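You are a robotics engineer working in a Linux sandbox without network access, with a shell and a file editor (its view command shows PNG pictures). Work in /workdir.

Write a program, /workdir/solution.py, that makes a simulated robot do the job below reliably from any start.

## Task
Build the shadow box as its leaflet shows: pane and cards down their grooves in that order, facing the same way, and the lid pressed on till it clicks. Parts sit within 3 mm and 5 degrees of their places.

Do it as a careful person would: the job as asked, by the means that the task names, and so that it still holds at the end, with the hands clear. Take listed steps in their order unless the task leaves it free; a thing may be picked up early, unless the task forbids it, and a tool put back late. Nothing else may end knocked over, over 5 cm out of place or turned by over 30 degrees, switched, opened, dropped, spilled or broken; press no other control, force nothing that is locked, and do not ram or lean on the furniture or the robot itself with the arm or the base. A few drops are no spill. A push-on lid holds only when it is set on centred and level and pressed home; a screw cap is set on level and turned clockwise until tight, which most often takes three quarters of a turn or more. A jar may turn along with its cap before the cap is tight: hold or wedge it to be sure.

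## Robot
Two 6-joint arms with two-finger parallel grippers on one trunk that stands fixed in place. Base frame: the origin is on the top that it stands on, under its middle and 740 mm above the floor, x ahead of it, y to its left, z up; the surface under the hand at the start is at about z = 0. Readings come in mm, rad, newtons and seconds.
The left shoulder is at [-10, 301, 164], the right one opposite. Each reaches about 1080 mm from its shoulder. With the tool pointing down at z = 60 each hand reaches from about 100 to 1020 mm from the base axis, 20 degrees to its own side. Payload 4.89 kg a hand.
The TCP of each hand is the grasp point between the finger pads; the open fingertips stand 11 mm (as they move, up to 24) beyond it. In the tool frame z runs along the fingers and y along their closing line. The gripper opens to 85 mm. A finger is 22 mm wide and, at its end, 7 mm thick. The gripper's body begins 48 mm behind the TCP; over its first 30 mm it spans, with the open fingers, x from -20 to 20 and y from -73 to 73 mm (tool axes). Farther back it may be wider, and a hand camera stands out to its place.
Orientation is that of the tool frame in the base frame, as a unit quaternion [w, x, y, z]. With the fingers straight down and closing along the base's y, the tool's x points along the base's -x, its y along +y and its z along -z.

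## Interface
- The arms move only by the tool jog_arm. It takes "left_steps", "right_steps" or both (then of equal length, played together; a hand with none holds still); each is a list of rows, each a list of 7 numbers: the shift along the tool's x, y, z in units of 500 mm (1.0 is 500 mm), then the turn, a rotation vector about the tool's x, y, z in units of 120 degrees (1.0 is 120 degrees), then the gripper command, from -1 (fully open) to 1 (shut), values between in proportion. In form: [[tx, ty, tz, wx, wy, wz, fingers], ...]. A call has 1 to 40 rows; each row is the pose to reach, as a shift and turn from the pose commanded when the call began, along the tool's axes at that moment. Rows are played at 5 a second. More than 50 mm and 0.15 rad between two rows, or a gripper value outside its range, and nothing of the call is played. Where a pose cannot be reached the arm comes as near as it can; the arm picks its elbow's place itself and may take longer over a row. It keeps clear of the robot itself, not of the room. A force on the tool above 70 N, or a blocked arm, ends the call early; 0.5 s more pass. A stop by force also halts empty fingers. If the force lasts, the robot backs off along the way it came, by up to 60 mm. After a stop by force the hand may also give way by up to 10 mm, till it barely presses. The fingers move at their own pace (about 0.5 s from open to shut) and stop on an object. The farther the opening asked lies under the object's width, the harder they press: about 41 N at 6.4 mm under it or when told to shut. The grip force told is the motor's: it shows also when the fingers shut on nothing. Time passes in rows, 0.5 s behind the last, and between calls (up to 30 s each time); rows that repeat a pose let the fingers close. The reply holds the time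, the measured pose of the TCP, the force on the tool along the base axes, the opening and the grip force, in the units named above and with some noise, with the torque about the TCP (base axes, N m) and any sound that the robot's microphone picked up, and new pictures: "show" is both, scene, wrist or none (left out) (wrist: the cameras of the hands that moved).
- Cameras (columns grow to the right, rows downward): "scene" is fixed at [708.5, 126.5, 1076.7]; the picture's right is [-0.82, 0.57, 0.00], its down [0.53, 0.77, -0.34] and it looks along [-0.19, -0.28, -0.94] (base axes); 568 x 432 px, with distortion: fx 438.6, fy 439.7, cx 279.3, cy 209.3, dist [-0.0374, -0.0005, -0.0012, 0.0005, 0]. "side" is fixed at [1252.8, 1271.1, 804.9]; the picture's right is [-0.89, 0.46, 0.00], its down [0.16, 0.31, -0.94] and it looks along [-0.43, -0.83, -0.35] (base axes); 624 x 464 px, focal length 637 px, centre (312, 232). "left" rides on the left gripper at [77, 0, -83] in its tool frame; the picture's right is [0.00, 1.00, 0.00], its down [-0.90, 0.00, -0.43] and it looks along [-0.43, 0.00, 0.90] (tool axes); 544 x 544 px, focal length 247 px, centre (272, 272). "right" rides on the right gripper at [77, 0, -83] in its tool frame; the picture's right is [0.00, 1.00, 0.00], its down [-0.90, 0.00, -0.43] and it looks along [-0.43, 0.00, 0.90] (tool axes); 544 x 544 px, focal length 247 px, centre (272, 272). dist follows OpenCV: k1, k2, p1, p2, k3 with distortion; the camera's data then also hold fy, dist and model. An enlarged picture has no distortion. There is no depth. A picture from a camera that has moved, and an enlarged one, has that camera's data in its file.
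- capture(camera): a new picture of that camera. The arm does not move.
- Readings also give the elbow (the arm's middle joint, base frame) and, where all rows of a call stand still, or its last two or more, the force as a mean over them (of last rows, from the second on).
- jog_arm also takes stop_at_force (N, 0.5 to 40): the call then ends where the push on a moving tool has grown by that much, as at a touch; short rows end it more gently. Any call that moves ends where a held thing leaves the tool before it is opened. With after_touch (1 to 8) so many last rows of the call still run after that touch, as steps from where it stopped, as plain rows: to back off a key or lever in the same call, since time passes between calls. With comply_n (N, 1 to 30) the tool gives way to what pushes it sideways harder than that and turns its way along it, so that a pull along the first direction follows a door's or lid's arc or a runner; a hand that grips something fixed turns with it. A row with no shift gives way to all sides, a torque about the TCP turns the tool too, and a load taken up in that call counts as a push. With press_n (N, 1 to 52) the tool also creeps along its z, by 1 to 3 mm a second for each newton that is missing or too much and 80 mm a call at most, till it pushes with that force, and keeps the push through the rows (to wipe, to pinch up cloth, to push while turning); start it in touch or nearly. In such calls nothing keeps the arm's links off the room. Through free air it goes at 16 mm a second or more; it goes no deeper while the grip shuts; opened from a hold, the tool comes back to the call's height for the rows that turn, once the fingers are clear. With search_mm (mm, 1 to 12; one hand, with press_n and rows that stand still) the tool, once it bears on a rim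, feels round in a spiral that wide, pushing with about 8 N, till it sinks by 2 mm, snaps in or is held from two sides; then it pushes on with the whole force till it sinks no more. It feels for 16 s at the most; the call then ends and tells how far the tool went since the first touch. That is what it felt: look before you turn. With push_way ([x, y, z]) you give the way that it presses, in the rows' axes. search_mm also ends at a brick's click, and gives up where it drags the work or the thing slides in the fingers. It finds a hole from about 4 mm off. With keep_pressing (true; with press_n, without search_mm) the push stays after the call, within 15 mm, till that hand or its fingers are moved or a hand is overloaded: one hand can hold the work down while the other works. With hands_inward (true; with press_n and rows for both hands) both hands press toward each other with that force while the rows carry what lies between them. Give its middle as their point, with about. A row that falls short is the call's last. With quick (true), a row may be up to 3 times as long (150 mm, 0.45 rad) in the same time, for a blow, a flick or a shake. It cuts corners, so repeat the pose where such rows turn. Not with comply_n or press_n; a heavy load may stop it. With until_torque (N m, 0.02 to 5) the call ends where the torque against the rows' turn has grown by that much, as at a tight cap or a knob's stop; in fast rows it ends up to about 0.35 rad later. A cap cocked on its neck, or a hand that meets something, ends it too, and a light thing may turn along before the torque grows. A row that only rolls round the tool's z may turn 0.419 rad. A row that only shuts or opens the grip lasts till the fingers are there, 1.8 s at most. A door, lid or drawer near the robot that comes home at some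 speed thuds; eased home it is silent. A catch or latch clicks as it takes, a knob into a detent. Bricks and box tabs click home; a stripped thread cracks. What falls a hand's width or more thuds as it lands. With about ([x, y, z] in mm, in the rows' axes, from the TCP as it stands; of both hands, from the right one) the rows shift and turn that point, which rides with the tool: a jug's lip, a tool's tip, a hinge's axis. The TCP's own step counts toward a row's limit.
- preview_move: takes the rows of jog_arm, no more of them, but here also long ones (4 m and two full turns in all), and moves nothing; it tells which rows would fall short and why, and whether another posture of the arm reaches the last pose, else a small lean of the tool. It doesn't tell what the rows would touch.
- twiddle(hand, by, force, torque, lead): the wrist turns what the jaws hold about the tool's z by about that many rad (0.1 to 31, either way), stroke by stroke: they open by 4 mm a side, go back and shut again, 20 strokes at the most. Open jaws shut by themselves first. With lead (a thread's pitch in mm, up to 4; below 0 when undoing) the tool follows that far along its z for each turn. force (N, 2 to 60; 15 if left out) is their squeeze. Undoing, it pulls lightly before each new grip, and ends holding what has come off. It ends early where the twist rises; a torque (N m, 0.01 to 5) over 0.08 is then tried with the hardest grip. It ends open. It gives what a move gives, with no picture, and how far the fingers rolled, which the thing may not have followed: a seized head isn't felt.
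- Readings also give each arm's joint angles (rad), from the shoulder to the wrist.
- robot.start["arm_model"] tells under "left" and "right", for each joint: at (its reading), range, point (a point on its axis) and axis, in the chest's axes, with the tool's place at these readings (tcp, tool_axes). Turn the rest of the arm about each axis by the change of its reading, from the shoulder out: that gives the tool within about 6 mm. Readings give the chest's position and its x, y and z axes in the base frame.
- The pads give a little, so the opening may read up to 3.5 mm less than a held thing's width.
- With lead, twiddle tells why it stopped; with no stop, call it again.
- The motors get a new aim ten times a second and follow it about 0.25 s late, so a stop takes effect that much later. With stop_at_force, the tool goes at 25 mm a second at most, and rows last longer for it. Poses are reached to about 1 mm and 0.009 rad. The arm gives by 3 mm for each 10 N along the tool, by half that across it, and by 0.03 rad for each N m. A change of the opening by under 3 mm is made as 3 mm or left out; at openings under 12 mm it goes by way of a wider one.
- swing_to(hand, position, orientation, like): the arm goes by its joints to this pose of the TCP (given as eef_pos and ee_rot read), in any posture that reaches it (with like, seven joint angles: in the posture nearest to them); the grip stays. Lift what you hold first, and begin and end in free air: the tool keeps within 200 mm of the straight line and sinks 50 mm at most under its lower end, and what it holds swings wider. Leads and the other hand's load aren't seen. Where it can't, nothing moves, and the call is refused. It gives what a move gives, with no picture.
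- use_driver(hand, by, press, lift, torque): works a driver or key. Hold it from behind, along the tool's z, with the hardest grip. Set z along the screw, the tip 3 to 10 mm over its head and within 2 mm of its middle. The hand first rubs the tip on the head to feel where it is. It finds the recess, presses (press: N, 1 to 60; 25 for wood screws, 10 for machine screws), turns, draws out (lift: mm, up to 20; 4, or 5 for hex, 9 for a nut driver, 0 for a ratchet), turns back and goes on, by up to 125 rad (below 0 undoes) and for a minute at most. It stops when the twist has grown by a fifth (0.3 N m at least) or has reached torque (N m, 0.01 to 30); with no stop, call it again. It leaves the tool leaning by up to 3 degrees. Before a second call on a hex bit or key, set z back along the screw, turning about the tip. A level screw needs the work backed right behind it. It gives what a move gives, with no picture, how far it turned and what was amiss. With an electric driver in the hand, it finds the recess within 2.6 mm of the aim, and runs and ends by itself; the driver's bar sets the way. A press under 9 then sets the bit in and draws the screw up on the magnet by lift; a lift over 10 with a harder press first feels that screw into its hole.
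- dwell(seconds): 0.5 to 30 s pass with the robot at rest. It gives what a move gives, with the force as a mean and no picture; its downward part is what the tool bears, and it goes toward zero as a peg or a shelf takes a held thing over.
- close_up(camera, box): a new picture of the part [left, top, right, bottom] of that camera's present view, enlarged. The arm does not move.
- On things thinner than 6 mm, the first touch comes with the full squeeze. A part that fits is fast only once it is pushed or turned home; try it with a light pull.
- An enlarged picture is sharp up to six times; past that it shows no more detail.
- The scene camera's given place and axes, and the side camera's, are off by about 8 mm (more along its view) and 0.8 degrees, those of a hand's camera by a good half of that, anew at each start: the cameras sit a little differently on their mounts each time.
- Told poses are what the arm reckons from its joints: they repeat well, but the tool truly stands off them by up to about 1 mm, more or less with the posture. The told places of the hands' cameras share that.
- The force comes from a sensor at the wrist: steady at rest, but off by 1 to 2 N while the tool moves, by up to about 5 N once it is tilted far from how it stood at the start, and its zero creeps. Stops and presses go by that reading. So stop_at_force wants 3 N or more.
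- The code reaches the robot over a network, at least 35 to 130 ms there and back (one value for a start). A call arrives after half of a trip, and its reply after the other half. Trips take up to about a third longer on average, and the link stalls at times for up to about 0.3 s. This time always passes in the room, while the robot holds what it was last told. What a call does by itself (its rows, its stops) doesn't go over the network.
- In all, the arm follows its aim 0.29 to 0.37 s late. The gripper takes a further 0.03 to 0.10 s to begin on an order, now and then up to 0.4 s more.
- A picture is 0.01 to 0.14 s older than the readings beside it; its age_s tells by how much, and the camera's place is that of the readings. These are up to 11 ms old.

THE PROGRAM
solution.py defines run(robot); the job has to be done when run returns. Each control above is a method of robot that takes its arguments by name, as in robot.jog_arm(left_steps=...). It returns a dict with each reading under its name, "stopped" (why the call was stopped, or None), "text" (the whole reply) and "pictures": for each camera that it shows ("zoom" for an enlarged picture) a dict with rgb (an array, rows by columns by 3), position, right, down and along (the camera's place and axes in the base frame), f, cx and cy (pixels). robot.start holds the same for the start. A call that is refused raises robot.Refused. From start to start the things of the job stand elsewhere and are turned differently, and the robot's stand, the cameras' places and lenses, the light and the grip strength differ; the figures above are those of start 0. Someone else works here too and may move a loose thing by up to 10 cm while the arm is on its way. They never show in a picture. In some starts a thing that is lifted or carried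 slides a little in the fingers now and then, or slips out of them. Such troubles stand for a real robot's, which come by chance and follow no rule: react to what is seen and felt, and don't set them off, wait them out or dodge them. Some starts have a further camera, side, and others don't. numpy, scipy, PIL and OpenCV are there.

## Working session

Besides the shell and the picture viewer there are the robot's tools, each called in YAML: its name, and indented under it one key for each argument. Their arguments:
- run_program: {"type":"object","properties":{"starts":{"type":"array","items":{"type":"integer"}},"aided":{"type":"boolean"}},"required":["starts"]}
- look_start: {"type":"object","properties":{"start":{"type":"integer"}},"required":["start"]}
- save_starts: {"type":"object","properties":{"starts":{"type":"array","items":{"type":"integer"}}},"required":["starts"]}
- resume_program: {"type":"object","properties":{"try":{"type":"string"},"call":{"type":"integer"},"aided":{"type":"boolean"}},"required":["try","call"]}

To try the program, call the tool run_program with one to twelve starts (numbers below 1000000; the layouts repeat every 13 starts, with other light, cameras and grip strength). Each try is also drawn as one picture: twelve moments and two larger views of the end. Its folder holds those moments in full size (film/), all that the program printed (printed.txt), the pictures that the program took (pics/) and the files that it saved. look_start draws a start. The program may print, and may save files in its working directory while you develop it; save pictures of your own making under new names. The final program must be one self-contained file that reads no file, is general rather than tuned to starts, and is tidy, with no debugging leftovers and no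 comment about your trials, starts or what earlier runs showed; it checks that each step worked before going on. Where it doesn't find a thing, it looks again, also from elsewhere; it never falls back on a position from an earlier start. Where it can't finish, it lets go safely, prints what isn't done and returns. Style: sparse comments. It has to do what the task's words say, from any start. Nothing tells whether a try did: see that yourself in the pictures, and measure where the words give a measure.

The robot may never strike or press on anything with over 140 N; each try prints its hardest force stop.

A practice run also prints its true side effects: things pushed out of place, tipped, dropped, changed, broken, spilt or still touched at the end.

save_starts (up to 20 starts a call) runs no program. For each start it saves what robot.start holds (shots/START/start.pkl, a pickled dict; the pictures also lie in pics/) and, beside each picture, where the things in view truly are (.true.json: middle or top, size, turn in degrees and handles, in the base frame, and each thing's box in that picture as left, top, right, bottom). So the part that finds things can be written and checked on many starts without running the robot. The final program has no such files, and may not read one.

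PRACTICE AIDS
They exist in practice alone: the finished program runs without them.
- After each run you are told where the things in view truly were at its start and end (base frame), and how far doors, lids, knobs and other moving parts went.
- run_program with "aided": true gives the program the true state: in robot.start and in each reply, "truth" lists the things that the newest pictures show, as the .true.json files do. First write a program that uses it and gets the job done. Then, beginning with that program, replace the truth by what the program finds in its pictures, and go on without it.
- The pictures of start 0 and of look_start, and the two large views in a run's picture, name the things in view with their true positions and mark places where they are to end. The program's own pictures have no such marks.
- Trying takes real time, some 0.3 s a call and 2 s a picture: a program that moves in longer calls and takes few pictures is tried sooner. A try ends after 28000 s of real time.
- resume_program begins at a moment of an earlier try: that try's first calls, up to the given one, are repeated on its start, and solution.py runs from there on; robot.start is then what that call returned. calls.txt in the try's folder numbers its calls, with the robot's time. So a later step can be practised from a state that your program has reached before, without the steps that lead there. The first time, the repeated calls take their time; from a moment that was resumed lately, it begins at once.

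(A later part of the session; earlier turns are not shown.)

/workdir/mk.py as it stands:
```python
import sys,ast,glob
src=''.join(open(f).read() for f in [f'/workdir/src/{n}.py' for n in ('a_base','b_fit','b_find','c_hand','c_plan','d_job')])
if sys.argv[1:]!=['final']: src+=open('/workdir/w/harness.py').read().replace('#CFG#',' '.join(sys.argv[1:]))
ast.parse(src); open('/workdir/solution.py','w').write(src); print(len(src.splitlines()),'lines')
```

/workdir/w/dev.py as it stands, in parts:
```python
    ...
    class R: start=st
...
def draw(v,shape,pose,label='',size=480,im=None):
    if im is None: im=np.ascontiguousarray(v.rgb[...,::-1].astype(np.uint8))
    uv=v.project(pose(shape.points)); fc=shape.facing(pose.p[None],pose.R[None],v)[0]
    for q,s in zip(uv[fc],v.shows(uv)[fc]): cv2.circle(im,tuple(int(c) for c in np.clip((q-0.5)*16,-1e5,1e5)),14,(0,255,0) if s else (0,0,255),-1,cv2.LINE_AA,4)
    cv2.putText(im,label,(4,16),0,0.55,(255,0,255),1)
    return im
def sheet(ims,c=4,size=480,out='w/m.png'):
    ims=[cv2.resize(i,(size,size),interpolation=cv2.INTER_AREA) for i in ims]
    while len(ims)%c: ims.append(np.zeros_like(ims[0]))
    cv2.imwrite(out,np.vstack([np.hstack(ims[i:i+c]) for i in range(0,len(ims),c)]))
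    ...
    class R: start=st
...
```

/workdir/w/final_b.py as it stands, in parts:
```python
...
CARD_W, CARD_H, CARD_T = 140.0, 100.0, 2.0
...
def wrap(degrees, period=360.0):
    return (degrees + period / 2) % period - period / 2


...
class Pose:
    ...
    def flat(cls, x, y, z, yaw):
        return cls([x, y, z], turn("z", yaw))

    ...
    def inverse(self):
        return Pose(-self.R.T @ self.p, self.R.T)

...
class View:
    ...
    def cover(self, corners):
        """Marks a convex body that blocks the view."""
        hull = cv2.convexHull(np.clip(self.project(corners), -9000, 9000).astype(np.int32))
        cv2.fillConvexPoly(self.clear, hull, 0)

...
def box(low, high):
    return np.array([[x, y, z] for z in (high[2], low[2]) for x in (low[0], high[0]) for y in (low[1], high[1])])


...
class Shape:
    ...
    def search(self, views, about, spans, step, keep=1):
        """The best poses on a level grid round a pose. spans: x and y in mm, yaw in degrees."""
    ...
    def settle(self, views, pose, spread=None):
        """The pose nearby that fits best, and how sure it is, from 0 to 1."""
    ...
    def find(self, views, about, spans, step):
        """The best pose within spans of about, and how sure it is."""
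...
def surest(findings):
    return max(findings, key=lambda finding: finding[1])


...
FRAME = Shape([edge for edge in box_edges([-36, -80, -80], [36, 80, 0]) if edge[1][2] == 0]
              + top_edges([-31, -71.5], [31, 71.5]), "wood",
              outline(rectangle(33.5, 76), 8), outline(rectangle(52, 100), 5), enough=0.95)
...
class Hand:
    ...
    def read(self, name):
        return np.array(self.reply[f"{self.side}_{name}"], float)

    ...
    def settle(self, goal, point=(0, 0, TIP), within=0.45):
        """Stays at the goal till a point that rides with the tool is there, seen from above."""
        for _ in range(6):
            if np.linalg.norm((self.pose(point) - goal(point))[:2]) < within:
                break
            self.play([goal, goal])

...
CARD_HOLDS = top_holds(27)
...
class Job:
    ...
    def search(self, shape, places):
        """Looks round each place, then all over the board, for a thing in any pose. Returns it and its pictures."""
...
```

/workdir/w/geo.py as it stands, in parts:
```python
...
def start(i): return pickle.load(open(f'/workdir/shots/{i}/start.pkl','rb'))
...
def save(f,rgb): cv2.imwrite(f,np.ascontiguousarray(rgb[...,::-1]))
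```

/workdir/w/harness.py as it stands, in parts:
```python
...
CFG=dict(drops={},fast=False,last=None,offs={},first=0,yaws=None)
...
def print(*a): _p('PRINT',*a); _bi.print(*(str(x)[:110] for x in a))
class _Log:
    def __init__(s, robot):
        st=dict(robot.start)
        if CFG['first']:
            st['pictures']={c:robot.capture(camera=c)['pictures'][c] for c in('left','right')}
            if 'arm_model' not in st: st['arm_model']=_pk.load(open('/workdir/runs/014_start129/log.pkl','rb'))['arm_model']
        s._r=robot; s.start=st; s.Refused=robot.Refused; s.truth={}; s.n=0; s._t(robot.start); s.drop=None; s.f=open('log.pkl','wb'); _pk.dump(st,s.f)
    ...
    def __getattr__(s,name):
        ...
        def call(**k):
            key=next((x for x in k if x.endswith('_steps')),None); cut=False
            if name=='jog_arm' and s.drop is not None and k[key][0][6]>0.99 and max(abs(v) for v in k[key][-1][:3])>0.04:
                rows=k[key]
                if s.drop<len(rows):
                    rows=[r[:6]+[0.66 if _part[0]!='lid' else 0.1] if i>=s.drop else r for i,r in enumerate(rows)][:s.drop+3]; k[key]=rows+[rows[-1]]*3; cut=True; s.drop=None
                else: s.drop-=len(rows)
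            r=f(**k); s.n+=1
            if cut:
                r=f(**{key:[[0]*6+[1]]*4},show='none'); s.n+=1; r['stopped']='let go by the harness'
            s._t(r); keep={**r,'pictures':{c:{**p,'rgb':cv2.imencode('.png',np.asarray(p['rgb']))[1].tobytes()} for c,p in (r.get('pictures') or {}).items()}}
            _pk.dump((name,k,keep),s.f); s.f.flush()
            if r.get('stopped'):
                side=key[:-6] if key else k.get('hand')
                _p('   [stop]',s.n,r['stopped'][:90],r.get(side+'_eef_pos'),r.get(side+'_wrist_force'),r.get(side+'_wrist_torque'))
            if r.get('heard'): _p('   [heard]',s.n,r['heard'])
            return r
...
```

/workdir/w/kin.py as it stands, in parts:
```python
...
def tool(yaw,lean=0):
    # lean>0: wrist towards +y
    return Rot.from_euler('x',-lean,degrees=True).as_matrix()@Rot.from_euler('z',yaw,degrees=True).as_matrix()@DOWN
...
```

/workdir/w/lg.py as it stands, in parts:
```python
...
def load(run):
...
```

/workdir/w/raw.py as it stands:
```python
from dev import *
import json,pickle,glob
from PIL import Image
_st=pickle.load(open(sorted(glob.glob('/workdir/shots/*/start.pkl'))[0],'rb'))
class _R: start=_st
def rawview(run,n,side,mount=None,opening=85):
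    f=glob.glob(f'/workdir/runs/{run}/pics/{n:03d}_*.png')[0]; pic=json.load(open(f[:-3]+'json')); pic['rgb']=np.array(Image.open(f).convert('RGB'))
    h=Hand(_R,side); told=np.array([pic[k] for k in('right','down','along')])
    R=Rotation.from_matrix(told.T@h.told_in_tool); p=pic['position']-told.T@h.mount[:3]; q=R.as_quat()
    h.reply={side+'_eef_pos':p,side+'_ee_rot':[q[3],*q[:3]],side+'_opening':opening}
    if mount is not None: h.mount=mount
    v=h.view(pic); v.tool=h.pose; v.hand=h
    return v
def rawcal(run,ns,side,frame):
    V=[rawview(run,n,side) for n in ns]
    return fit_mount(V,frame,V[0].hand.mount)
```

```bash
cd /workdir && for r in 231 232; do ls runs/027_start$r/pics/*.png | sed 's/.*\///;s/.png//' | tr '\n' ' '; echo; done; python3 - <<'E'
from PIL import Image, ImageDraw
import glob
for r,k in ((231,24),(232,24)):
    fs=sorted(glob.glob(f'runs/027_start{r}/pics/*.png'))[-k:]
    W=Image.new('RGB',(1680,1120))
    for i,f in enumerate(fs):
        im=Image.open(f).convert('RGB').resize((280,280)); ImageDraw.Draw(im).text((5,5),f[-13:],fill='red'); W.paste(im,(i%6*280,i//6*280))
    W.save(f'w/v{r}.png')
E
```

```text
000_left 000_right 000_scene 000_side 004_zoom 005_zoom 006_zoom 011_zoom 013_zoom 017_zoom 020_zoom 025_zoom 027_zoom 031_zoom 034_zoom 037_zoom 038_zoom 039_zoom 042_zoom 049_zoom 058_zoom 066_zoom 080_zoom 089_zoom 095_zoom 109_zoom 121_zoom 127_zoom 134_zoom 144_zoom 151_zoom 160_zoom 169_zoom 174_zoom 187_zoom 195_zoom 201_zoom 223_zoom 225_zoom 228_zoom 230_zoom 232_zoom 234_zoom 242_zoom 254_zoom 262_zoom 264_zoom 279_zoom 282_zoom 284_zoom 286_zoom 290_zoom 292_zoom 296_zoom 298_zoom 318_zoom 322_zoom 324_zoom 326_zoom 329_zoom 332_zoom 336_zoom 338_zoom 344_zoom 359_zoom 
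000_left 000_right 000_scene 000_side 004_zoom 005_zoom 006_zoom 011_zoom 013_zoom 017_zoom 020_zoom 025_zoom 027_zoom 031_zoom 034_zoom 037_zoom 038_zoom 039_zoom 042_zoom 050_zoom 062_zoom 069_zoom 076_zoom 085_zoom 091_zoom 098_zoom 109_zoom 115_zoom 127_zoom 135_zoom 141_zoom 150_zoom 158_zoom 164_zoom 170_zoom 180_zoom 186_zoom 192_zoom 206_zoom 208_zoom 213_zoom 221_zoom 223_zoom 227_zoom 237_zoom 239_zoom 244_zoom 261_zoom 264_zoom 267_zoom 269_zoom 271_zoom 275_zoom 277_zoom 284_zoom 298_zoom 304_zoom 306_zoom 314_zoom 328_zoom 
```

View /workdir/w/v231.png

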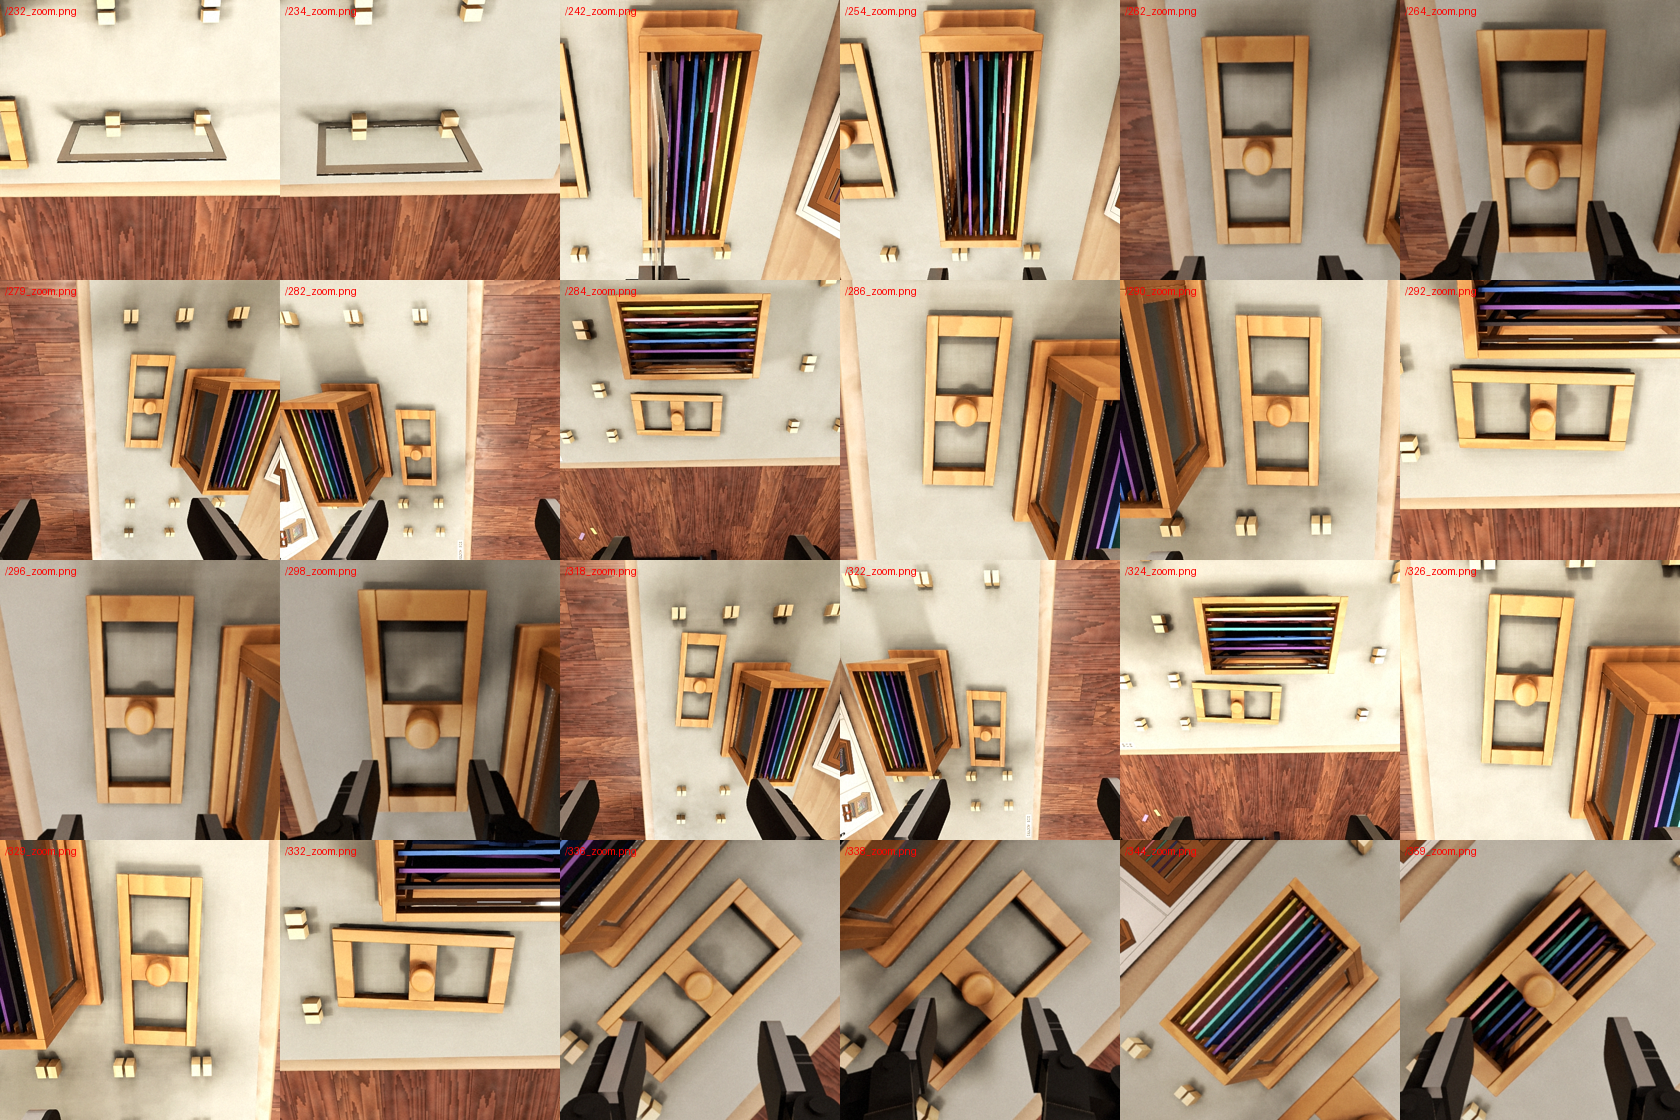

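View /workdir/w/v232.png

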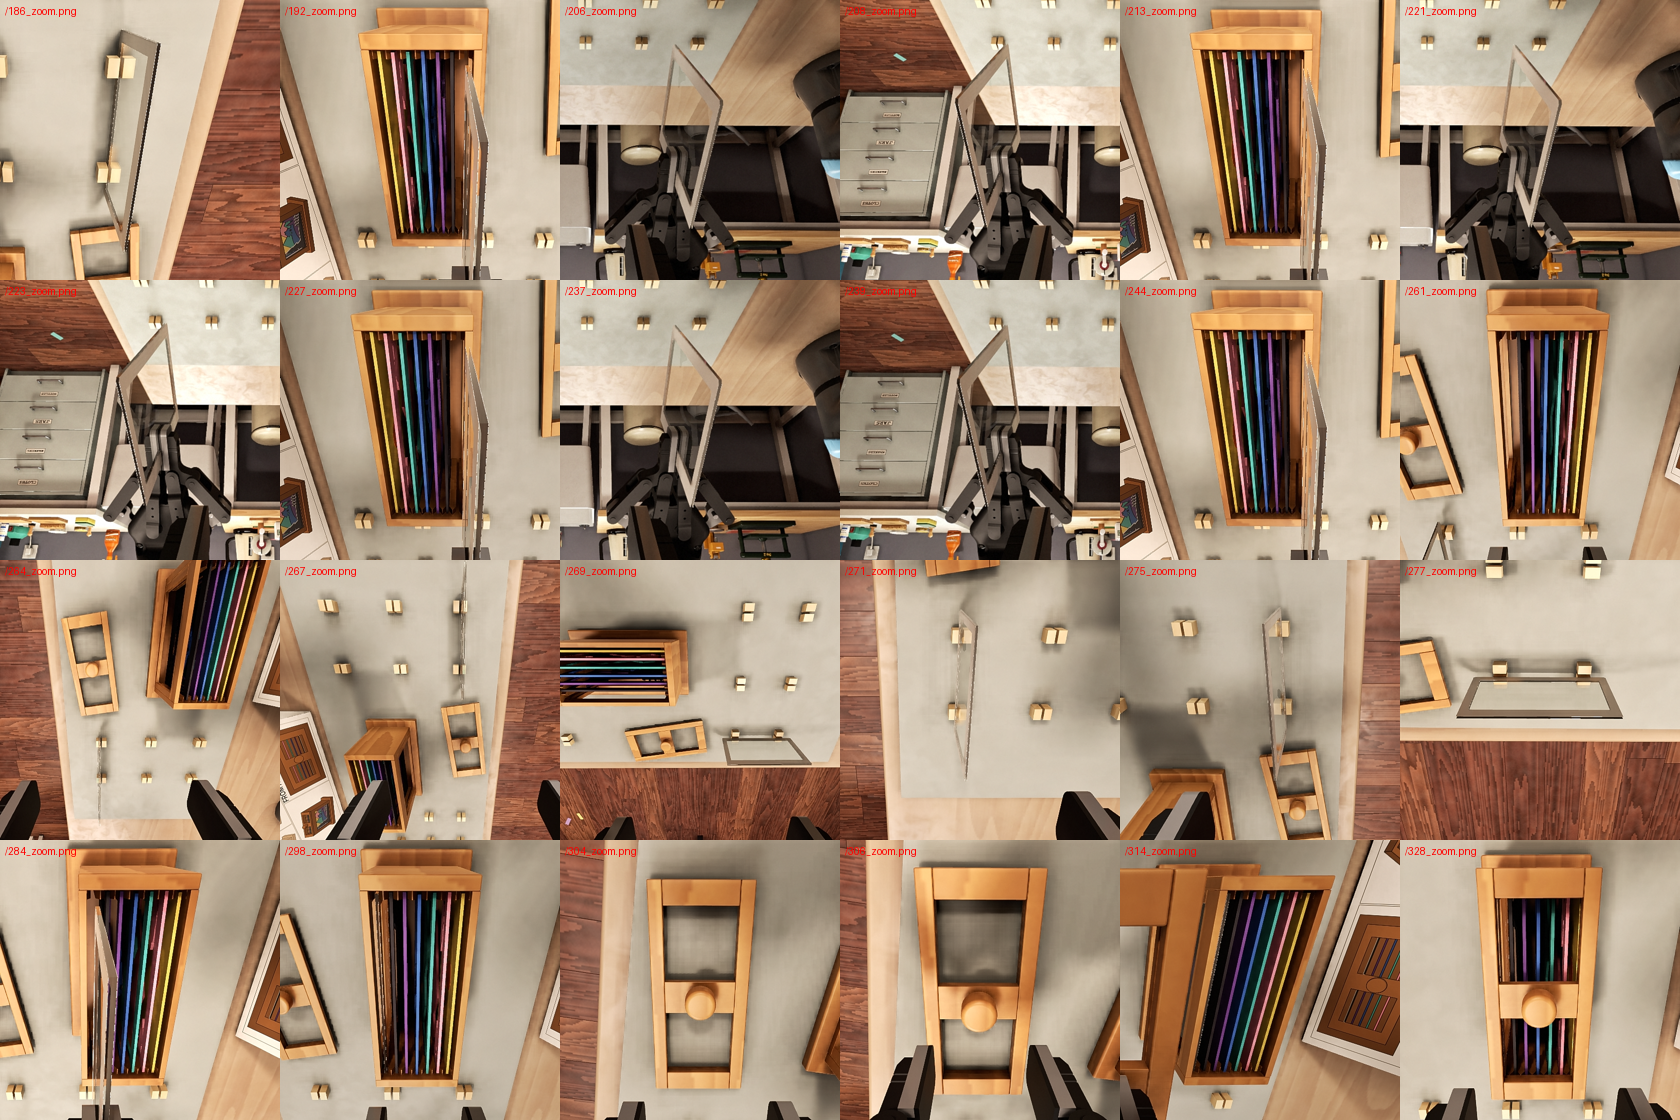

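```bash
cd /workdir && cat > w/t92.py <<'E'
import re,glob,numpy as np
rows=[]
for f in sorted(glob.glob('runs/0*/log.txt')):
    part=None; off=False
    for l in open(f):
        if l.startswith('=='): part=l.split()[1]; off=False
        if 'offset' in l: off=True
        m=re.search(r'slide (\w+) off \[(.*?)\] tilt (\S+) tip \[(.*?)\] tool z \[(.*?)\]',l)
        if m and part!='lid':
            o=[float(x) for x in m[2].split()]; t=[float(x) for x in m[4].split()]; z=[float(x) for x in m[5].split(',')]
            rows.append((f[5:17],part,m[1],o[0],t[0],z[0],o[1],t[1]))
print(len(rows))
A=np.array([r[3:] for r in rows]); ok=(abs(A[:,0])<3)&(abs(A[:,1])<3)
o,t=A[ok,0],A[ok,1]
print('n',ok.sum(),'sd off',o.std(),'sd tip',t.std(),'slope',np.polyfit(t,o,1),'corr',np.corrcoef(o,t)[0,1],'sd off-tip',(o-t).std())
for lo,hi in((-3,-.8),(-.8,-.4),(-.4,-.15),(-.15,.15),(.15,.4),(.4,.8),(.8,3)):
    k=(t>lo)&(t<=hi); print(lo,hi,k.sum(),t[k].mean().round(2),o[k].mean().round(2),o[k].std().round(2))
for p in('yellow','pink','teal','blue','purple','black','pane'):
    k=np.array([r[1]==p for r in rows])&ok; print(p,k.sum(),A[k,0].mean().round(2),A[k,0].std().round(2),A[k,1].mean().round(2),A[k,1].std().round(2))
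E
python3 w/t92.py
```

```text
386
n 385 sd off 0.4880404054398354 sd tip 0.29386324715475276 slope [0.92330661 0.05697598] corr 0.5559496208980235 sd off-tip 0.40629255229484756
-3 -0.8 6 -0.97 -0.98 0.18
-0.8 -0.4 45 -0.46 -0.34 0.51
-0.4 -0.15 111 -0.24 -0.19 0.42
-0.15 0.15 119 -0.0 0.06 0.37
0.15 0.4 96 0.29 0.38 0.37
0.4 0.8 8 0.54 0.01 0.39
0.8 3 0 nan nan nan
yellow 58 -0.06 0.43 -0.11 0.22
pink 78 0.11 0.47 0.04 0.29
teal 58 -0.01 0.43 -0.06 0.2
blue 62 -0.06 0.49 -0.11 0.33
purple 41 0.04 0.42 -0.06 0.3
black 52 0.16 0.46 0.11 0.26
pane 36 -0.24 0.63 -0.32 0.27/workdir/w/t92.py:17: RuntimeWarning: Mean of empty slice.
  k=(t>lo)&(t<=hi); print(lo,hi,k.sum(),t[k].mean().round(2),o[k].mean().round(2),o[k].std().round(2))
numpy/_core/_methods.py:144: RuntimeWarning: invalid value encountered in scalar divide
  ret = ret.dtype.type(ret / rcount)
numpy/_core/_methods.py:222: RuntimeWarning: Degrees of freedom <= 0 for slice
  ret = _var(a, axis=axis, dtype=dtype, out=out, ddof=ddof,
numpy/_core/_methods.py:180: RuntimeWarning: invalid value encountered in divide
  arrmean = um.true_divide(arrmean, div, out=arrmean,
numpy/_core/_methods.py:214: RuntimeWarning: invalid value encountered in scalar divide
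  ret = ret.dtype.type(ret / rcount)
```

```bash
cd /workdir && cat w/lg.py | head -30; cat > w/t93.py <<'E'
from dev import *
import re,glob,os
rows=[]
for f in sorted(glob.glob('runs/0[12]*/log.txt')):
    run=os.path.dirname(f); want={}; part=None
    for l in open(f):
        if l.startswith('=='): part=l.split()[1]
        m=re.search(r'(\d+) slide (\w+) off \[(.*?)\] tilt (\S+) tip \[(.*?)\] tool z',l)
        if m and part!='lid': want[int(m[1])]=(part,m[2],float(m[3].split()[0]),float(m[5].split()[0]))
    if not want: continue
    try: st,log=load(run)
    except Exception: continue
    c=0
    for n,k,a in log:
        if n=='tag': continue
        c+=1+(a.get('stopped')=='let go by the harness')
        if c in want:
            part,side,off,tip=want[c]; t=a.get('truth') or []; t=t['things'] if isinstance(t,dict) else t
            t=[o for o in t if part in o['name']]
            if not t or side+'_ee_rot' not in a: continue
            w,x,y,z=a[side+'_ee_rot']; P=Pose(a[side+'_eef_pos'],Rotation.from_quat([x,y,z,w]).as_matrix())
            q=P.inverse()(t[0]['centre']); s=np.sign(P.R[0,1])
            rows.append((off,tip,q[1]*s,s,side=='left',part=='pane'))
A=np.array(rows,float); A=A[(abs(A[:,0])<3)&(abs(A[:,2])<3)]; np.save('w/t93.npy',A)
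print(len(A),'kept',A[:,0].std(),'centred',(A[:,0]-A[:,1]).std(),'in pad plane',A[:,2].std(),A[:,2].mean())
for s in(1,-1):
  for l in(1,0):
    k=(A[:,3]==s)&(A[:,4]==l); print(s,l,k.sum(),A[k,0].mean().round(2),A[k,0].std().round(2),A[k,2].mean().round(2),A[k,2].std().round(2))
E
export PYTHONPATH=$PYTHONPATH:w; timeout 560 python3 w/t93.py
```

```text
import sys,pickle,cv2,numpy as np,glob
def load(run):
    if not isinstance(run,str) or '/' not in run: run=glob.glob(f'/workdir/runs/{int(run):03d}_*')[0]
    f=open(run+'/log.pkl','rb'); st=pickle.load(f)
    if isinstance(st,tuple): st,log=st
    else:
        log=[]
        while True:
            try: log.append(pickle.load(f))
            except Exception: break
    for n,k,a in log:
        for p in ((a or {}).get('pictures') or {}).values():
            if isinstance(p['rgb'],bytes): p['rgb']=cv2.imdecode(np.frombuffer(p['rgb'],np.uint8),1)
    return st,log
def pics(run):
    st,log=load(run); out=[]; tag=None; last=st; mounts={}
    for n,k,a in log:
        if n=='tag':
            if isinstance(k,str): tag=k
            elif k[0]=='mount': mounts={**mounts,k[1]:k[2]}
            continue
        if 'left_eef_pos' in a: last=a
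        for c,p in (a.get('pictures') or {}).items(): out.append(dict(tag=tag,pic=p,read=last,cam=k.get('camera'),truth={o['name']:o for o in (lambda t:t['things'] if isinstance(t,dict) else t)(a.get('truth') or [])},mounts=mounts))
    return st,out
385 kept 0.4880404054398354 centred 0.40629255229484756 in pad plane 0.3941633495035044 0.08042580181149256
1 1 100 -0.2 0.49 -0.05 0.35
1 0 91 -0.0 0.51 0.1 0.38
-1 1 115 0.09 0.43 0.16 0.37
-1 0 79 0.16 0.45 0.1 0.46
```

```bash
cd /workdir && sed -n 155,222p runs/027_start232/calls.txt | awk '{printf "%s %s %s | ", $1,$2,$4}'; cat > solution.py <<'E'
import numpy as np
def run(robot):
    s=robot.start
    for k in ('left_eef_pos','left_ee_rot','left_wrist_force','left_wrist_torque','left_opening','right_eef_pos','right_ee_rot','right_opening','stopped'): print(k,s.get(k))
    for cam in ('scene','left'):
        r=robot.capture(camera=cam)
        t=r.get('truth') or []; t=t['things'] if isinstance(t,dict) else t
        for o in t:
            if 'pane' in o['name'] or 'frame' in o['name']: print(cam,o['name'],o['centre'],o['yaw'],o['tilt'])
E
```

```text
155 359.8 jog_arm | 156 361.6 jog_arm | 157 364.3 jog_arm | 158 367.1 jog_arm | 159 367.1 close_up | 160 369.6 jog_arm | 161 370.8 jog_arm | 162 371.9 jog_arm | 163 373.0 jog_arm | 164 374.2 jog_arm | 165 375.3 jog_arm | 166 379.0 jog_arm | 167 380.6 jog_arm | 168 385.9 jog_arm | 169 391.1 jog_arm | 170 396.0 jog_arm | 171 396.1 close_up | 172 398.2 jog_arm | 173 398.3 close_up | 174 404.2 jog_arm | 175 409.4 jog_arm | 176 414.5 jog_arm | 177 414.6 close_up | 178 417.1 jog_arm | 179 420.9 jog_arm | 180 422.5 jog_arm | 181 427.8 jog_arm | 182 432.9 jog_arm | 183 437.9 jog_arm | 184 438.0 close_up | 185 440.1 jog_arm | 186 440.3 close_up | 187 446.2 jog_arm | 188 451.3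 jog_arm | 189 456.5 jog_arm | 190 456.5 close_up | 191 459.0 jog_arm | 192 460.2 jog_arm | 193 461.3 jog_arm | 194 465.1 jog_arm | 195 466.7 jog_arm | 196 472.0 jog_arm | 197 477.1 jog_arm | 198 482.1 jog_arm | 199 482.1 close_up | 200 484.3 jog_arm | 201 484.4 close_up | 202 490.3 jog_arm | 203 495.5 jog_arm | 204 500.7 jog_arm | 205 500.7 close_up | 206 503.2 jog_arm | 207 507.1 jog_arm | 208 508.6 jog_arm | 209 509.8 jog_arm | 210 510.9 jog_arm | 211 512.5 jog_arm | 212 513.6 jog_arm | 213 515.4 jog_arm | 214 518.1 jog_arm | 215 527.6 jog_arm | 216 529.4 jog_arm | 217 530.9 jog_arm | 218 533.9 jog_arm | 219 539.0 jog_arm | 220 544.2 jog_arm | 221 544.2 close_up | 222 546.8 jog_arm | 
```

resume_program:
  try: "027_start232"
  call: 179
  aided: true

```text
start 232: the program ran to its end; ended at 421 s after 2 calls; force stops 0; side effects: shadow pane is still touched; picture: runs/028_start232/film.png
truly, at the start (base frame, mm): shadow box frame middle [445.0, 50.0, 70.0], turned 90.0 degrees; white rimmed pane middle [577.0, 280.0, 59.0], turned 90.0 degrees; black scenery card middle [506.0, -160.0, 59.0], turned 90.0 degrees; purple scenery card middle [478.0, 280.0, 59.0], turned 90.0 degrees; blue scenery card middle [584.0, -161.0, 59.0], turned 90.0 degrees; teal scenery card middle [424.0, -160.0, 59.0], turned 90.0 degrees; pink scenery card middle [376.0, 280.0, 59.0], turned 90.0 degrees; yellow scenery card middle [346.0, -160.0, 59.0], turned 90.0 degrees; shadow box lid middle [589.0, 92.0, 26.0], turned 98.0 degrees
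truly, at the end (base frame, mm): shadow box frame middle [445.0, 50.0, 70.0], turned 90.0 degrees; white rimmed pane middle [477.0, 48.0, 180.0], turned 90.0 degrees; black scenery card middle [463.0, 50.0, 73.0], turned 90.0 degrees; purple scenery card middle [454.0, 49.0, 73.0], turned 90.0 degrees; blue scenery card middle [445.0, 51.0, 73.0], turned 90.0 degrees; teal scenery card middle [436.0, 50.0, 73.0], turned 90.0 degrees; pink scenery card middle [427.0, 50.0, 73.0], turned 90.0 degrees; yellow scenery card middle [418.0, 50.0, 73.0], turned 90.0 degrees; shadow box lid middle [589.0, 92.0, 26.0], turned 98.0 degrees; shadow box board middle [475.0, 60.0, 13.0], turned 90.0 degrees; shadow box leaflet middle [189.0, -56.0, 133.0], turned 90.0 degrees
left_eef_pos [477.8, 51.1, 226.8]
left_ee_rot [0.06, 0.704, 0.705, -0.065]
left_wrist_force [0.6, -0.6, -0.4]
left_wrist_torque [-0.05, 0.08, -0.03]
left_opening 2.0
right_eef_pos [349.9, -266.0, 759.3]
right_ee_rot [0.343, 0.001, 0.939, 0.0]
right_opening 30.0
stopped stopped in row 16 (left hand): the force on the tool changed by as much as was asked; the commanded pose now lies on the row's line, as far along as the tool got
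scene shadow box frame [445.0, 50.0, 70.0] 90.0 0
scene white rimmed pane [477.0, 48.0, 180.0] 90.0 1
left shadow box frame [445.0, 50.0, 70.0] 90.0 0
left white rimmed pane [477.0, 48.0, 180.0] 90.0 1
```

```bash
cd /workdir && cp w/final_b.py solution.py && cat > w/t90.py <<'E'
from raw import *
run='027_start232'; F=Pose.flat(445,50,130,0)
ms=[rawcal(run,ns,'left',F)[0] for ns in ((11,13,17,20),(25,27,31,34))]
ims=[]
for n in (180,192,213,227,244,284):
  best=[]
  for m in ms:
    v=rawview(run,n,'left',m,2)
    if n!=180:
        held=[h for h,c in CARD_HOLDS if abs(wrap((v.tool@h).yaw))<30][0]
        v.cover(v.tool(held(box([-2.5,-73,-CARD_H-10],[2.5,73,0]))))
    p,s=FRAME.find([v],F,(12,12,5),1.5); q,t=FRAME.settle([v],F); best.append((s,p,q,t,v))
  s,p,q,t,v=max(best,key=lambda b:b[0])
  print(n,v.tool.p,'found',p.p,round(s,2),'from truth',q.p,round(t,2))
  ims.append(draw(v,FRAME,p,str(n)))
sheet(ims,3,520)
E
export PYTHONPATH=$PYTHONPATH:w; python3 w/t90.py
```

```text
180 [445.99  55.98 271.22] found [445.41  50.92 130.22] 0.75 from truth [445.41  50.92 130.22] 0.75
192 [472.    55.84 270.32] found [445.01  50.9  130.43] 0.7 from truth [445.    50.87 130.41] 0.71
213 [477.5   53.89 272.6 ] found [445.06  50.9  130.18] 0.72 from truth [445.05  50.87 130.15] 0.73
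227 [478.12  55.4  272.47] found [445.17  50.96 130.39] 0.68 from truth [444.94  50.16 129.48] 0.67
244 [477.29  52.92 271.95] found [444.93  51.02 130.06] 0.74 from truth [444.75  50.28 129.23] 0.62
284 [471.97  46.36 270.9 ] found [445.87  50.91 130.18] 0.8 from truth [445.88  50.91 130.21] 0.8
```

View /workdir/w/m.png

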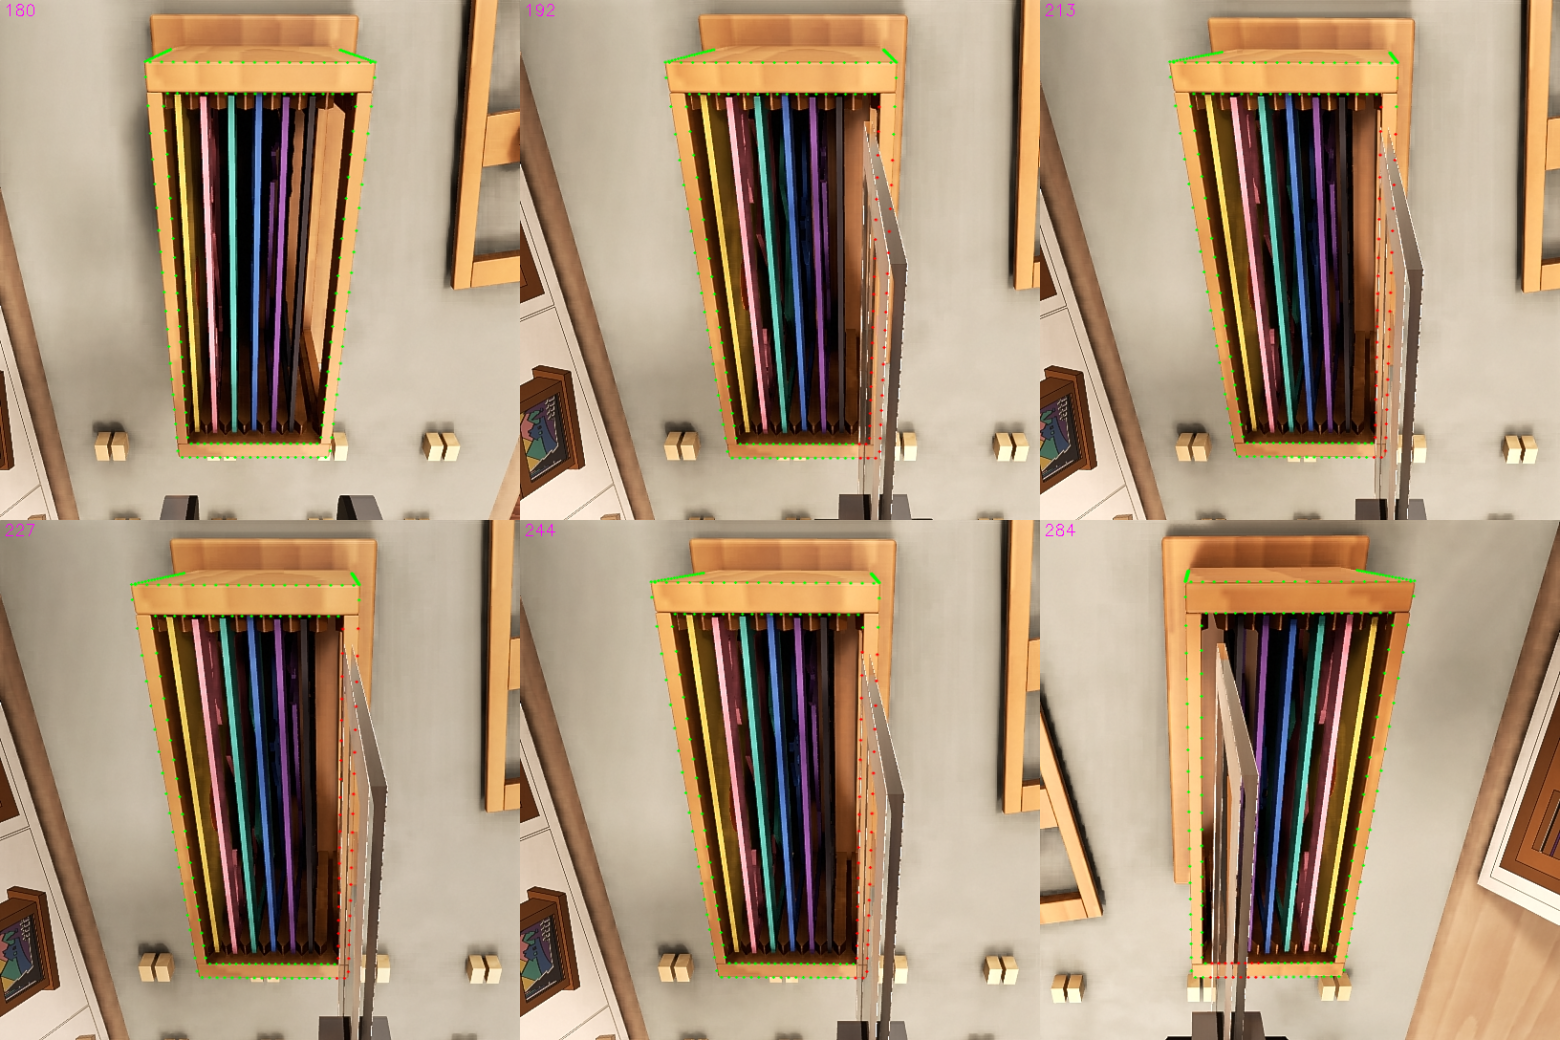

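```bash
cd /workdir && cat > w/t90.py <<'E'
from raw import *
run='027_start232'; F=Pose.flat(445,50,130,0)
cal=[rawcal(run,ns,'left',F) for ns in ((11,13,17,20),(25,27,31,34))]
for m,fr,s in cal: print(m,fr.p,s)
rng=np.random.default_rng(0)
for m,_,_ in cal:
 for n in (192,213,227):
    v=rawview(run,n,'left',m,2)
    held=[h for h,c in CARD_HOLDS if abs(wrap((v.tool@h).yaw))<30][0]
    v.cover(v.tool(held(box([-2.5,-73,-CARD_H-10],[2.5,73,0]))))
    out=[]
    for k in range(5):
        A=Pose.flat(*(np.array([445.4+5.5*(n>192),50.9,130.2])+rng.normal(0,.5,3)),rng.normal(0,.3))
        p,s=FRAME.find([v],A,(12,12,5),1.5); out.append(f'{p.p[0]:.1f},{p.p[1]:.1f}/{s:.2f}')
    print(n,out,[r.p[:2] for r in FRAME.search([v],A,(12,12,5),1.5,keep=4)])
E
export PYTHONPATH=$PYTHONPATH:w; python3 w/t90.py
```

```text
[  -1.35  -34.68 -117.91    0.     -0.     -0.  ] [445.23  48.65 130.35] 0.88125
[  -5.99  -34.68 -100.52    0.      0.      0.  ] [445.25  50.9  130.65] 0.8546875
192 ['445.4,60.2/0.59', '445.3,60.2/0.58', '445.3,60.2/0.58', '445.3,60.2/0.58', '445.4,60.2/0.58'] [array([449.63,  59.74]), array([445.13,  59.74]), array([454.13,  59.74]), array([449.63,  50.74])]
213 ['449.8,60.0/0.50', '449.8,60.1/0.51', '444.9,60.2/0.51', '449.8,60.1/0.51', '446.0,60.5/0.60'] [array([450.57,  59.84]), array([444.57,  59.84]), array([455.07,  59.84]), array([450.57,  50.84])]
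227 ['445.2,60.2/0.53', '451.2,60.4/0.54', '449.9,60.1/0.54', '445.1,60.2/0.54', '449.9,60.0/0.55'] [array([449.61,  60.25]), array([445.11,  60.25]), array([454.11,  60.25]), array([449.61,  51.25])]
192 ['445.0,50.9/0.70', '445.0,50.9/0.70', '445.0,50.9/0.70', '445.0,50.9/0.70', '445.0,50.9/0.70'] [array([445.07,  51.37]), array([449.57,  51.37]), array([455.57,  51.37]), array([454.07,  61.87])]
213 ['445.1,50.9/0.72', '445.1,50.9/0.71', '445.1,50.9/0.71', '445.1,50.9/0.71', '445.1,50.9/0.72'] [array([444.98,  50.61]), array([449.48,  50.61]), array([453.98,  50.61]), array([450.98,  61.11])]
227 ['445.2,51.0/0.68', '445.2,51.0/0.68', '445.2,51.0/0.68', '445.2,51.0/0.68', '445.2,51.0/0.68'] [array([445.61,  51.26]), array([450.11,  51.26]), array([454.61,  51.26]), array([450.11,  61.76])]
```

```bash
cd /workdir && python3 mk.py "CFG.update(last=6)"; head -5 runs/027_start232/calls.txt
```

```text
1530 lines
1 3.1 s jog_arm
2 5.9 s jog_arm
3 6.0 s close_up
4 6.0 s close_up
5 6.1 s close_up
```

resume_program:
  try: "027_start232"
  call: 0
  aided: true

```text
refused: call: 1 to 292 in that try
```

save_starts:
  starts: [232]

```text
shots/232: start.pkl, pics/000_scene.true.json, pics/000_right.true.json, pics/000_left.true.json, pics/000_side.true.json
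```

```bash
cd /workdir && python3 - <<'E'
p='w/harness.py'; s=open(p).read()
s=s.replace("        st=dict(robot.start)\n","        st=dict(robot.start); s.skip=None\n        if CFG.get('replay'): s.skip=st; st=_pk.load(open(f'/workdir/shots/{SEED}/start.pkl','rb'))\n")
s=s.replace("            r=f(**k); s.n+=1\n","            r=s.skip or f(**k); s.skip=None; s.n+=1\n")
open(p,'w').write(s)
E
python3 mk.py "CFG.update(last=6,replay=True)"
```

```text
1531 lines
```

resume_program:
  try: "027_start232"
  call: 1
  aided: true

```text
start 232: the program ran to its end; ended at 401 s after 176 calls; force stops 0; side effects: none; picture: runs/030_start232/film.png
truly, at the start (base frame, mm): shadow box frame middle [445.0, 50.0, 70.0], turned 90.0 degrees; white rimmed pane middle [577.0, 280.0, 59.0], turned 90.0 degrees; black scenery card middle [506.0, -160.0, 59.0], turned 90.0 degrees; purple scenery card middle [478.0, 280.0, 59.0], turned 90.0 degrees; blue scenery card middle [584.0, -161.0, 59.0], turned 90.0 degrees; teal scenery card middle [424.0, -160.0, 59.0], turned 90.0 degrees; pink scenery card middle [376.0, 280.0, 59.0], turned 90.0 degrees; yellow scenery card middle [346.0, -160.0, 59.0], turned 90.0 degrees; shadow box lid middle [589.0, 92.0, 26.0], turned 98.0 degrees
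truly, at the end (base frame, mm): shadow box frame middle [446.0, 50.0, 70.0], turned 90.0 degrees; white rimmed pane middle [472.0, 50.0, 73.0], turned 90.0 degrees; black scenery card middle [463.0, 50.0, 73.0], turned 90.0 degrees; purple scenery card middle [454.0, 49.0, 73.0], turned 90.0 degrees; blue scenery card middle [445.0, 51.0, 73.0], turned 90.0 degrees; teal scenery card middle [437.0, 49.0, 73.0], turned 90.0 degrees; pink scenery card middle [427.0, 50.0, 73.0], turned 90.0 degrees; yellow scenery card middle [418.0, 50.0, 73.0], turned 90.0 degrees; shadow box lid middle [589.0, 92.0, 26.0], turned 98.0 degrees; shadow box board middle [475.0, 60.0, 13.0], turned 90.0 degrees; shadow box leaflet middle [189.0, -56.0, 133.0], turned 90.0 degrees
```

```bash
cd /workdir && grep 'mount\|see_frame\|slide\|==\|remeas\|stop\|grip' runs/030_start232/log.txt | cut -c1-170
```

```text
  mount [ -1.3  -3.3 -10.6] [-0.   0.1 -0.1] [445.2  48.5 130.5] -0.38 0.89
  mount [-6.8 -2.4  7.6] [0.1 0.2 0.1] [445.9  49.7 130.3] -0.08 0.86
== yellow 29 358 MB
  39 grip left off [-0.8  0.2  0. ] tilt 0 tip [ -0.3  -0.3 -26.6] tool z [-0.0, -0.17, -0.98] grip 23.4 2.0
  42 see_frame box frame [446.2  49.8 129.8] -0.2 sure 0.79 err [ 1.2 -0.2 -0.2] -0.2 tilt 0
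  43 slide left off [-1.3 -0.3  0.6] tilt 0 tip [ -0.3  -0.3 -26.6] tool z [-0.0, -0.17, -0.98] grip 24.0 2.0
  49 see_frame box frame [446.5  49.5 129.8] -0.3 sure 0.76 err [ 1.5 -0.5 -0.2] -0.3 tilt 0
== pink 52 358 MB
  57 grip left off [-0.1 -0.9  0. ] tilt 0 tip [  0.4   0.1 -27.4] tool z [0.0, -0.17, -0.98] grip 23.4 1.6
  60 see_frame box frame [446.1  49.7 130. ] -0.3 sure 0.71 err [ 1.1 -0.4 -0. ] -0.3 tilt 0
  67 slide left off [-0.2 -0.  -0.4] tilt 0 tip [  0.4   0.1 -27.4] tool z [0.0, -0.17, -0.98] grip 23.2 1.6
  73 see_frame box frame [446.8  49.7 129.8] -0.2 sure 0.74 err [ 0.8 -0.3 -0.2] -0.2 tilt 0
== teal 76 358 MB
  81 grip left off [-0.9  0.3  0. ] tilt 0 tip [ -0.4  -0.1 -26.2] tool z [-0.0, -0.17, -0.98] grip 23.4 1.6
  84 see_frame box frame [446.6  49.5 129.9] -0.2 sure 0.76 err [ 0.6 -0.5 -0.1] -0.2 tilt 0
  85 slide left off [-0.8  0.2  0.7] tilt 0 tip [ -0.4  -0.1 -26.2] tool z [-0.0, -0.18, -0.98] grip 23.1 1.6
  91 see_frame box frame [446.6  49.7 129.9] -0.2 sure 0.74 err [ 0.6 -0.3 -0.1] -0.2 tilt 0
== blue 94 358 MB
  99 grip left off [-2.   0.4  0. ] tilt 1 tip [ -0.8   0.3 -26.2] tool z [-0.0, -0.17, -0.98] grip 22.9 1.6
  102 see_frame box frame [447.   49.5 129.6] -0.2 sure 0.74 err [ 1.  -0.5 -0.4] -0.2 tilt 0
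  103 slide left off [-1.1  1.5  0.2] tilt 0 tip [ -0.8   0.3 -26.2] tool z [0.0, -0.17, -0.98] grip 22.4 1.6
  109 see_frame box frame [446.6  49.7 129.6] -0.2 sure 0.74 err [ 0.6 -0.3 -0.4] -0.2 tilt 0
== purple 112 358 MB
  117 grip left off [-0.5 -0.2  0. ] tilt 0 tip [ -0.4  -0.1 -26.8] tool z [0.0, -0.18, -0.98] grip 22.8 1.6
  120 see_frame box frame [446.7  49.4 129.7] -0.3 sure 0.71 err [ 0.7 -0.6 -0.3] -0.3 tilt 0
  127 slide left off [-0.9  0.5 -0.1] tilt 0 tip [ -0.4  -0.1 -26.8] tool z [0.0, -0.18, -0.98] grip 22.9 1.6
  133 see_frame box frame [446.7  49.5 129.8] -0.2 sure 0.75 err [ 0.7 -0.5 -0.2] -0.2 tilt 0
== black 136 358 MB
  141 grip left off [-1.2  0.8 -0. ] tilt 1 tip [ -0.1   0.4 -26.8] tool z [-0.0, -0.17, -0.98] grip 23.2 1.6
  144 see_frame box frame [446.4  49.8 129.7] -0.2 sure 0.66 err [ 0.4 -0.2 -0.3] -0.2 tilt 0
  145 slide left off [-1.2  0.6 -0. ] tilt 0 tip [ -0.1   0.4 -26.8] tool z [-0.0, -0.17, -0.98] grip 23.0 1.6
  151 see_frame box frame [446.6  49.4 129.9] -0.2 sure 0.76 err [ 0.6 -0.6 -0.1] -0.2 tilt 0
== pane 154 358 MB
  159 grip left off [-1.4  0.   0. ] tilt 0 tip [ -0.3   0.3 -26.9] tool z [-0.0, -0.17, -0.98] grip 23.9 2.0
  162 see_frame box frame [446.5  49.7 129.7] -0.2 sure 0.68 err [ 0.5 -0.3 -0.3] -0.2 tilt 0
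  168 slide left off [-1.1  0.1  0.3] tilt 0 tip [ -0.3   0.3 -26.9] tool z [-0.0, -0.17, -0.98] grip 23.4 2.0
  174 see_frame box frame [446.6  49.6 129.9] -0.2 sure 0.74 err [ 0.6 -0.4 -0.1] -0.2 tilt 0
```

```bash
cd /workdir && cp w/final_b.py solution.py && cat > w/t90.py <<'E'
import raw
from raw import *
raw._R.start=pickle.load(open('/workdir/shots/232/start.pkl','rb'))
run='027_start232'; F=Pose.flat(445,50,130,0)
m,fr,s=rawcal(run,(25,27,31,34),'left',F); print(m,fr.p,s)
rng=np.random.default_rng(0)
for n in (50,69,164,180,192,213,227,244,261,284):
  out=[]
  for dm in (0,-0.8,0.8):
    v=rawview(run,n,'left',m+[dm,0,0,0,0,0],2 if n not in(180,261) else 30)
    held=[h for h,c in CARD_HOLDS if abs(wrap((v.tool@h).yaw))<30][0]
    if n not in(180,261): v.cover(v.tool(held(box([-2.5,-73,-CARD_H-10],[2.5,73,0]))))
    res=[]
    for dx in (0,5,-5):
        c=surest(FRAME.settle([v],st) for st in FRAME.search([v],Pose.flat(445+dx,50.5,130,0),(1.5,1.5,1),0.5,keep=3)); res.append(f'{c[0].p[0]:.1f}/{c[1]:.2f}')
    out.append(' '.join(res))
  print(n,v.tool.p,' | '.join(out))
E
export PYTHONPATH=$PYTHONPATH:w; python3 w/t90.py
```

```text
[  -4.05  -36.3  -101.22    0.      0.      0.  ] [445.25  50.9  130.65] 0.8546875
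50 [417.18  55.06 271.81] 445.2/0.82 450.1/0.31 440.3/0.39 | 444.4/0.82 449.3/0.31 439.5/0.37 | 446.1/0.78 446.2/0.80 441.1/0.38
69 [321.77 283.84 255.34] 443.5/0.00 448.5/0.00 438.5/0.00 | 443.5/0.00 448.5/0.00 438.5/0.00 | 443.5/0.00 448.5/0.00 438.5/0.00
164 [ 453.29 -158.07  255.76] 443.5/0.00 448.5/0.00 438.5/0.00 | 443.5/0.00 448.5/0.00 438.5/0.00 | 443.5/0.00 448.5/0.00 438.5/0.00
180 [444.05  54.25 271.59] 445.4/0.75 450.3/0.36 440.5/0.29 | 444.6/0.75 449.5/0.36 439.7/0.29 | 446.2/0.75 446.2/0.75 441.3/0.29
192 [470.06  54.12 270.7 ] 445.0/0.71 450.0/0.66 439.8/0.30 | 444.2/0.71 449.2/0.60 442.4/0.38 | 445.8/0.71 450.7/0.63 440.9/0.27
213 [475.57  52.16 272.98] 445.1/0.72 449.8/0.61 439.8/0.31 | 444.3/0.71 451.3/0.63 442.4/0.40 | 445.9/0.71 451.0/0.61 440.8/0.27
227 [476.19  53.67 272.85] 445.2/0.69 450.1/0.60 439.9/0.31 | 444.4/0.68 451.4/0.64 443.7/0.46 | 446.0/0.68 451.1/0.61 441.0/0.25
244 [475.36  51.2  272.34] 444.9/0.72 450.1/0.63 439.7/0.31 | 444.1/0.73 449.3/0.63 442.3/0.37 | 445.7/0.72 450.9/0.64 440.7/0.27
261 [451.33  47.68 272.23] 445.8/0.83 450.6/0.36 441.0/0.32 | 446.6/0.83 446.7/0.81 441.8/0.36 | 445.0/0.84 449.7/0.36 440.2/0.33
284 [473.92  48.07 271.25] 445.9/0.80 450.6/0.51 440.9/0.32 | 446.7/0.80 447.5/0.50 441.7/0.32 | 445.1/0.79 449.8/0.51 440.1/0.32
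```

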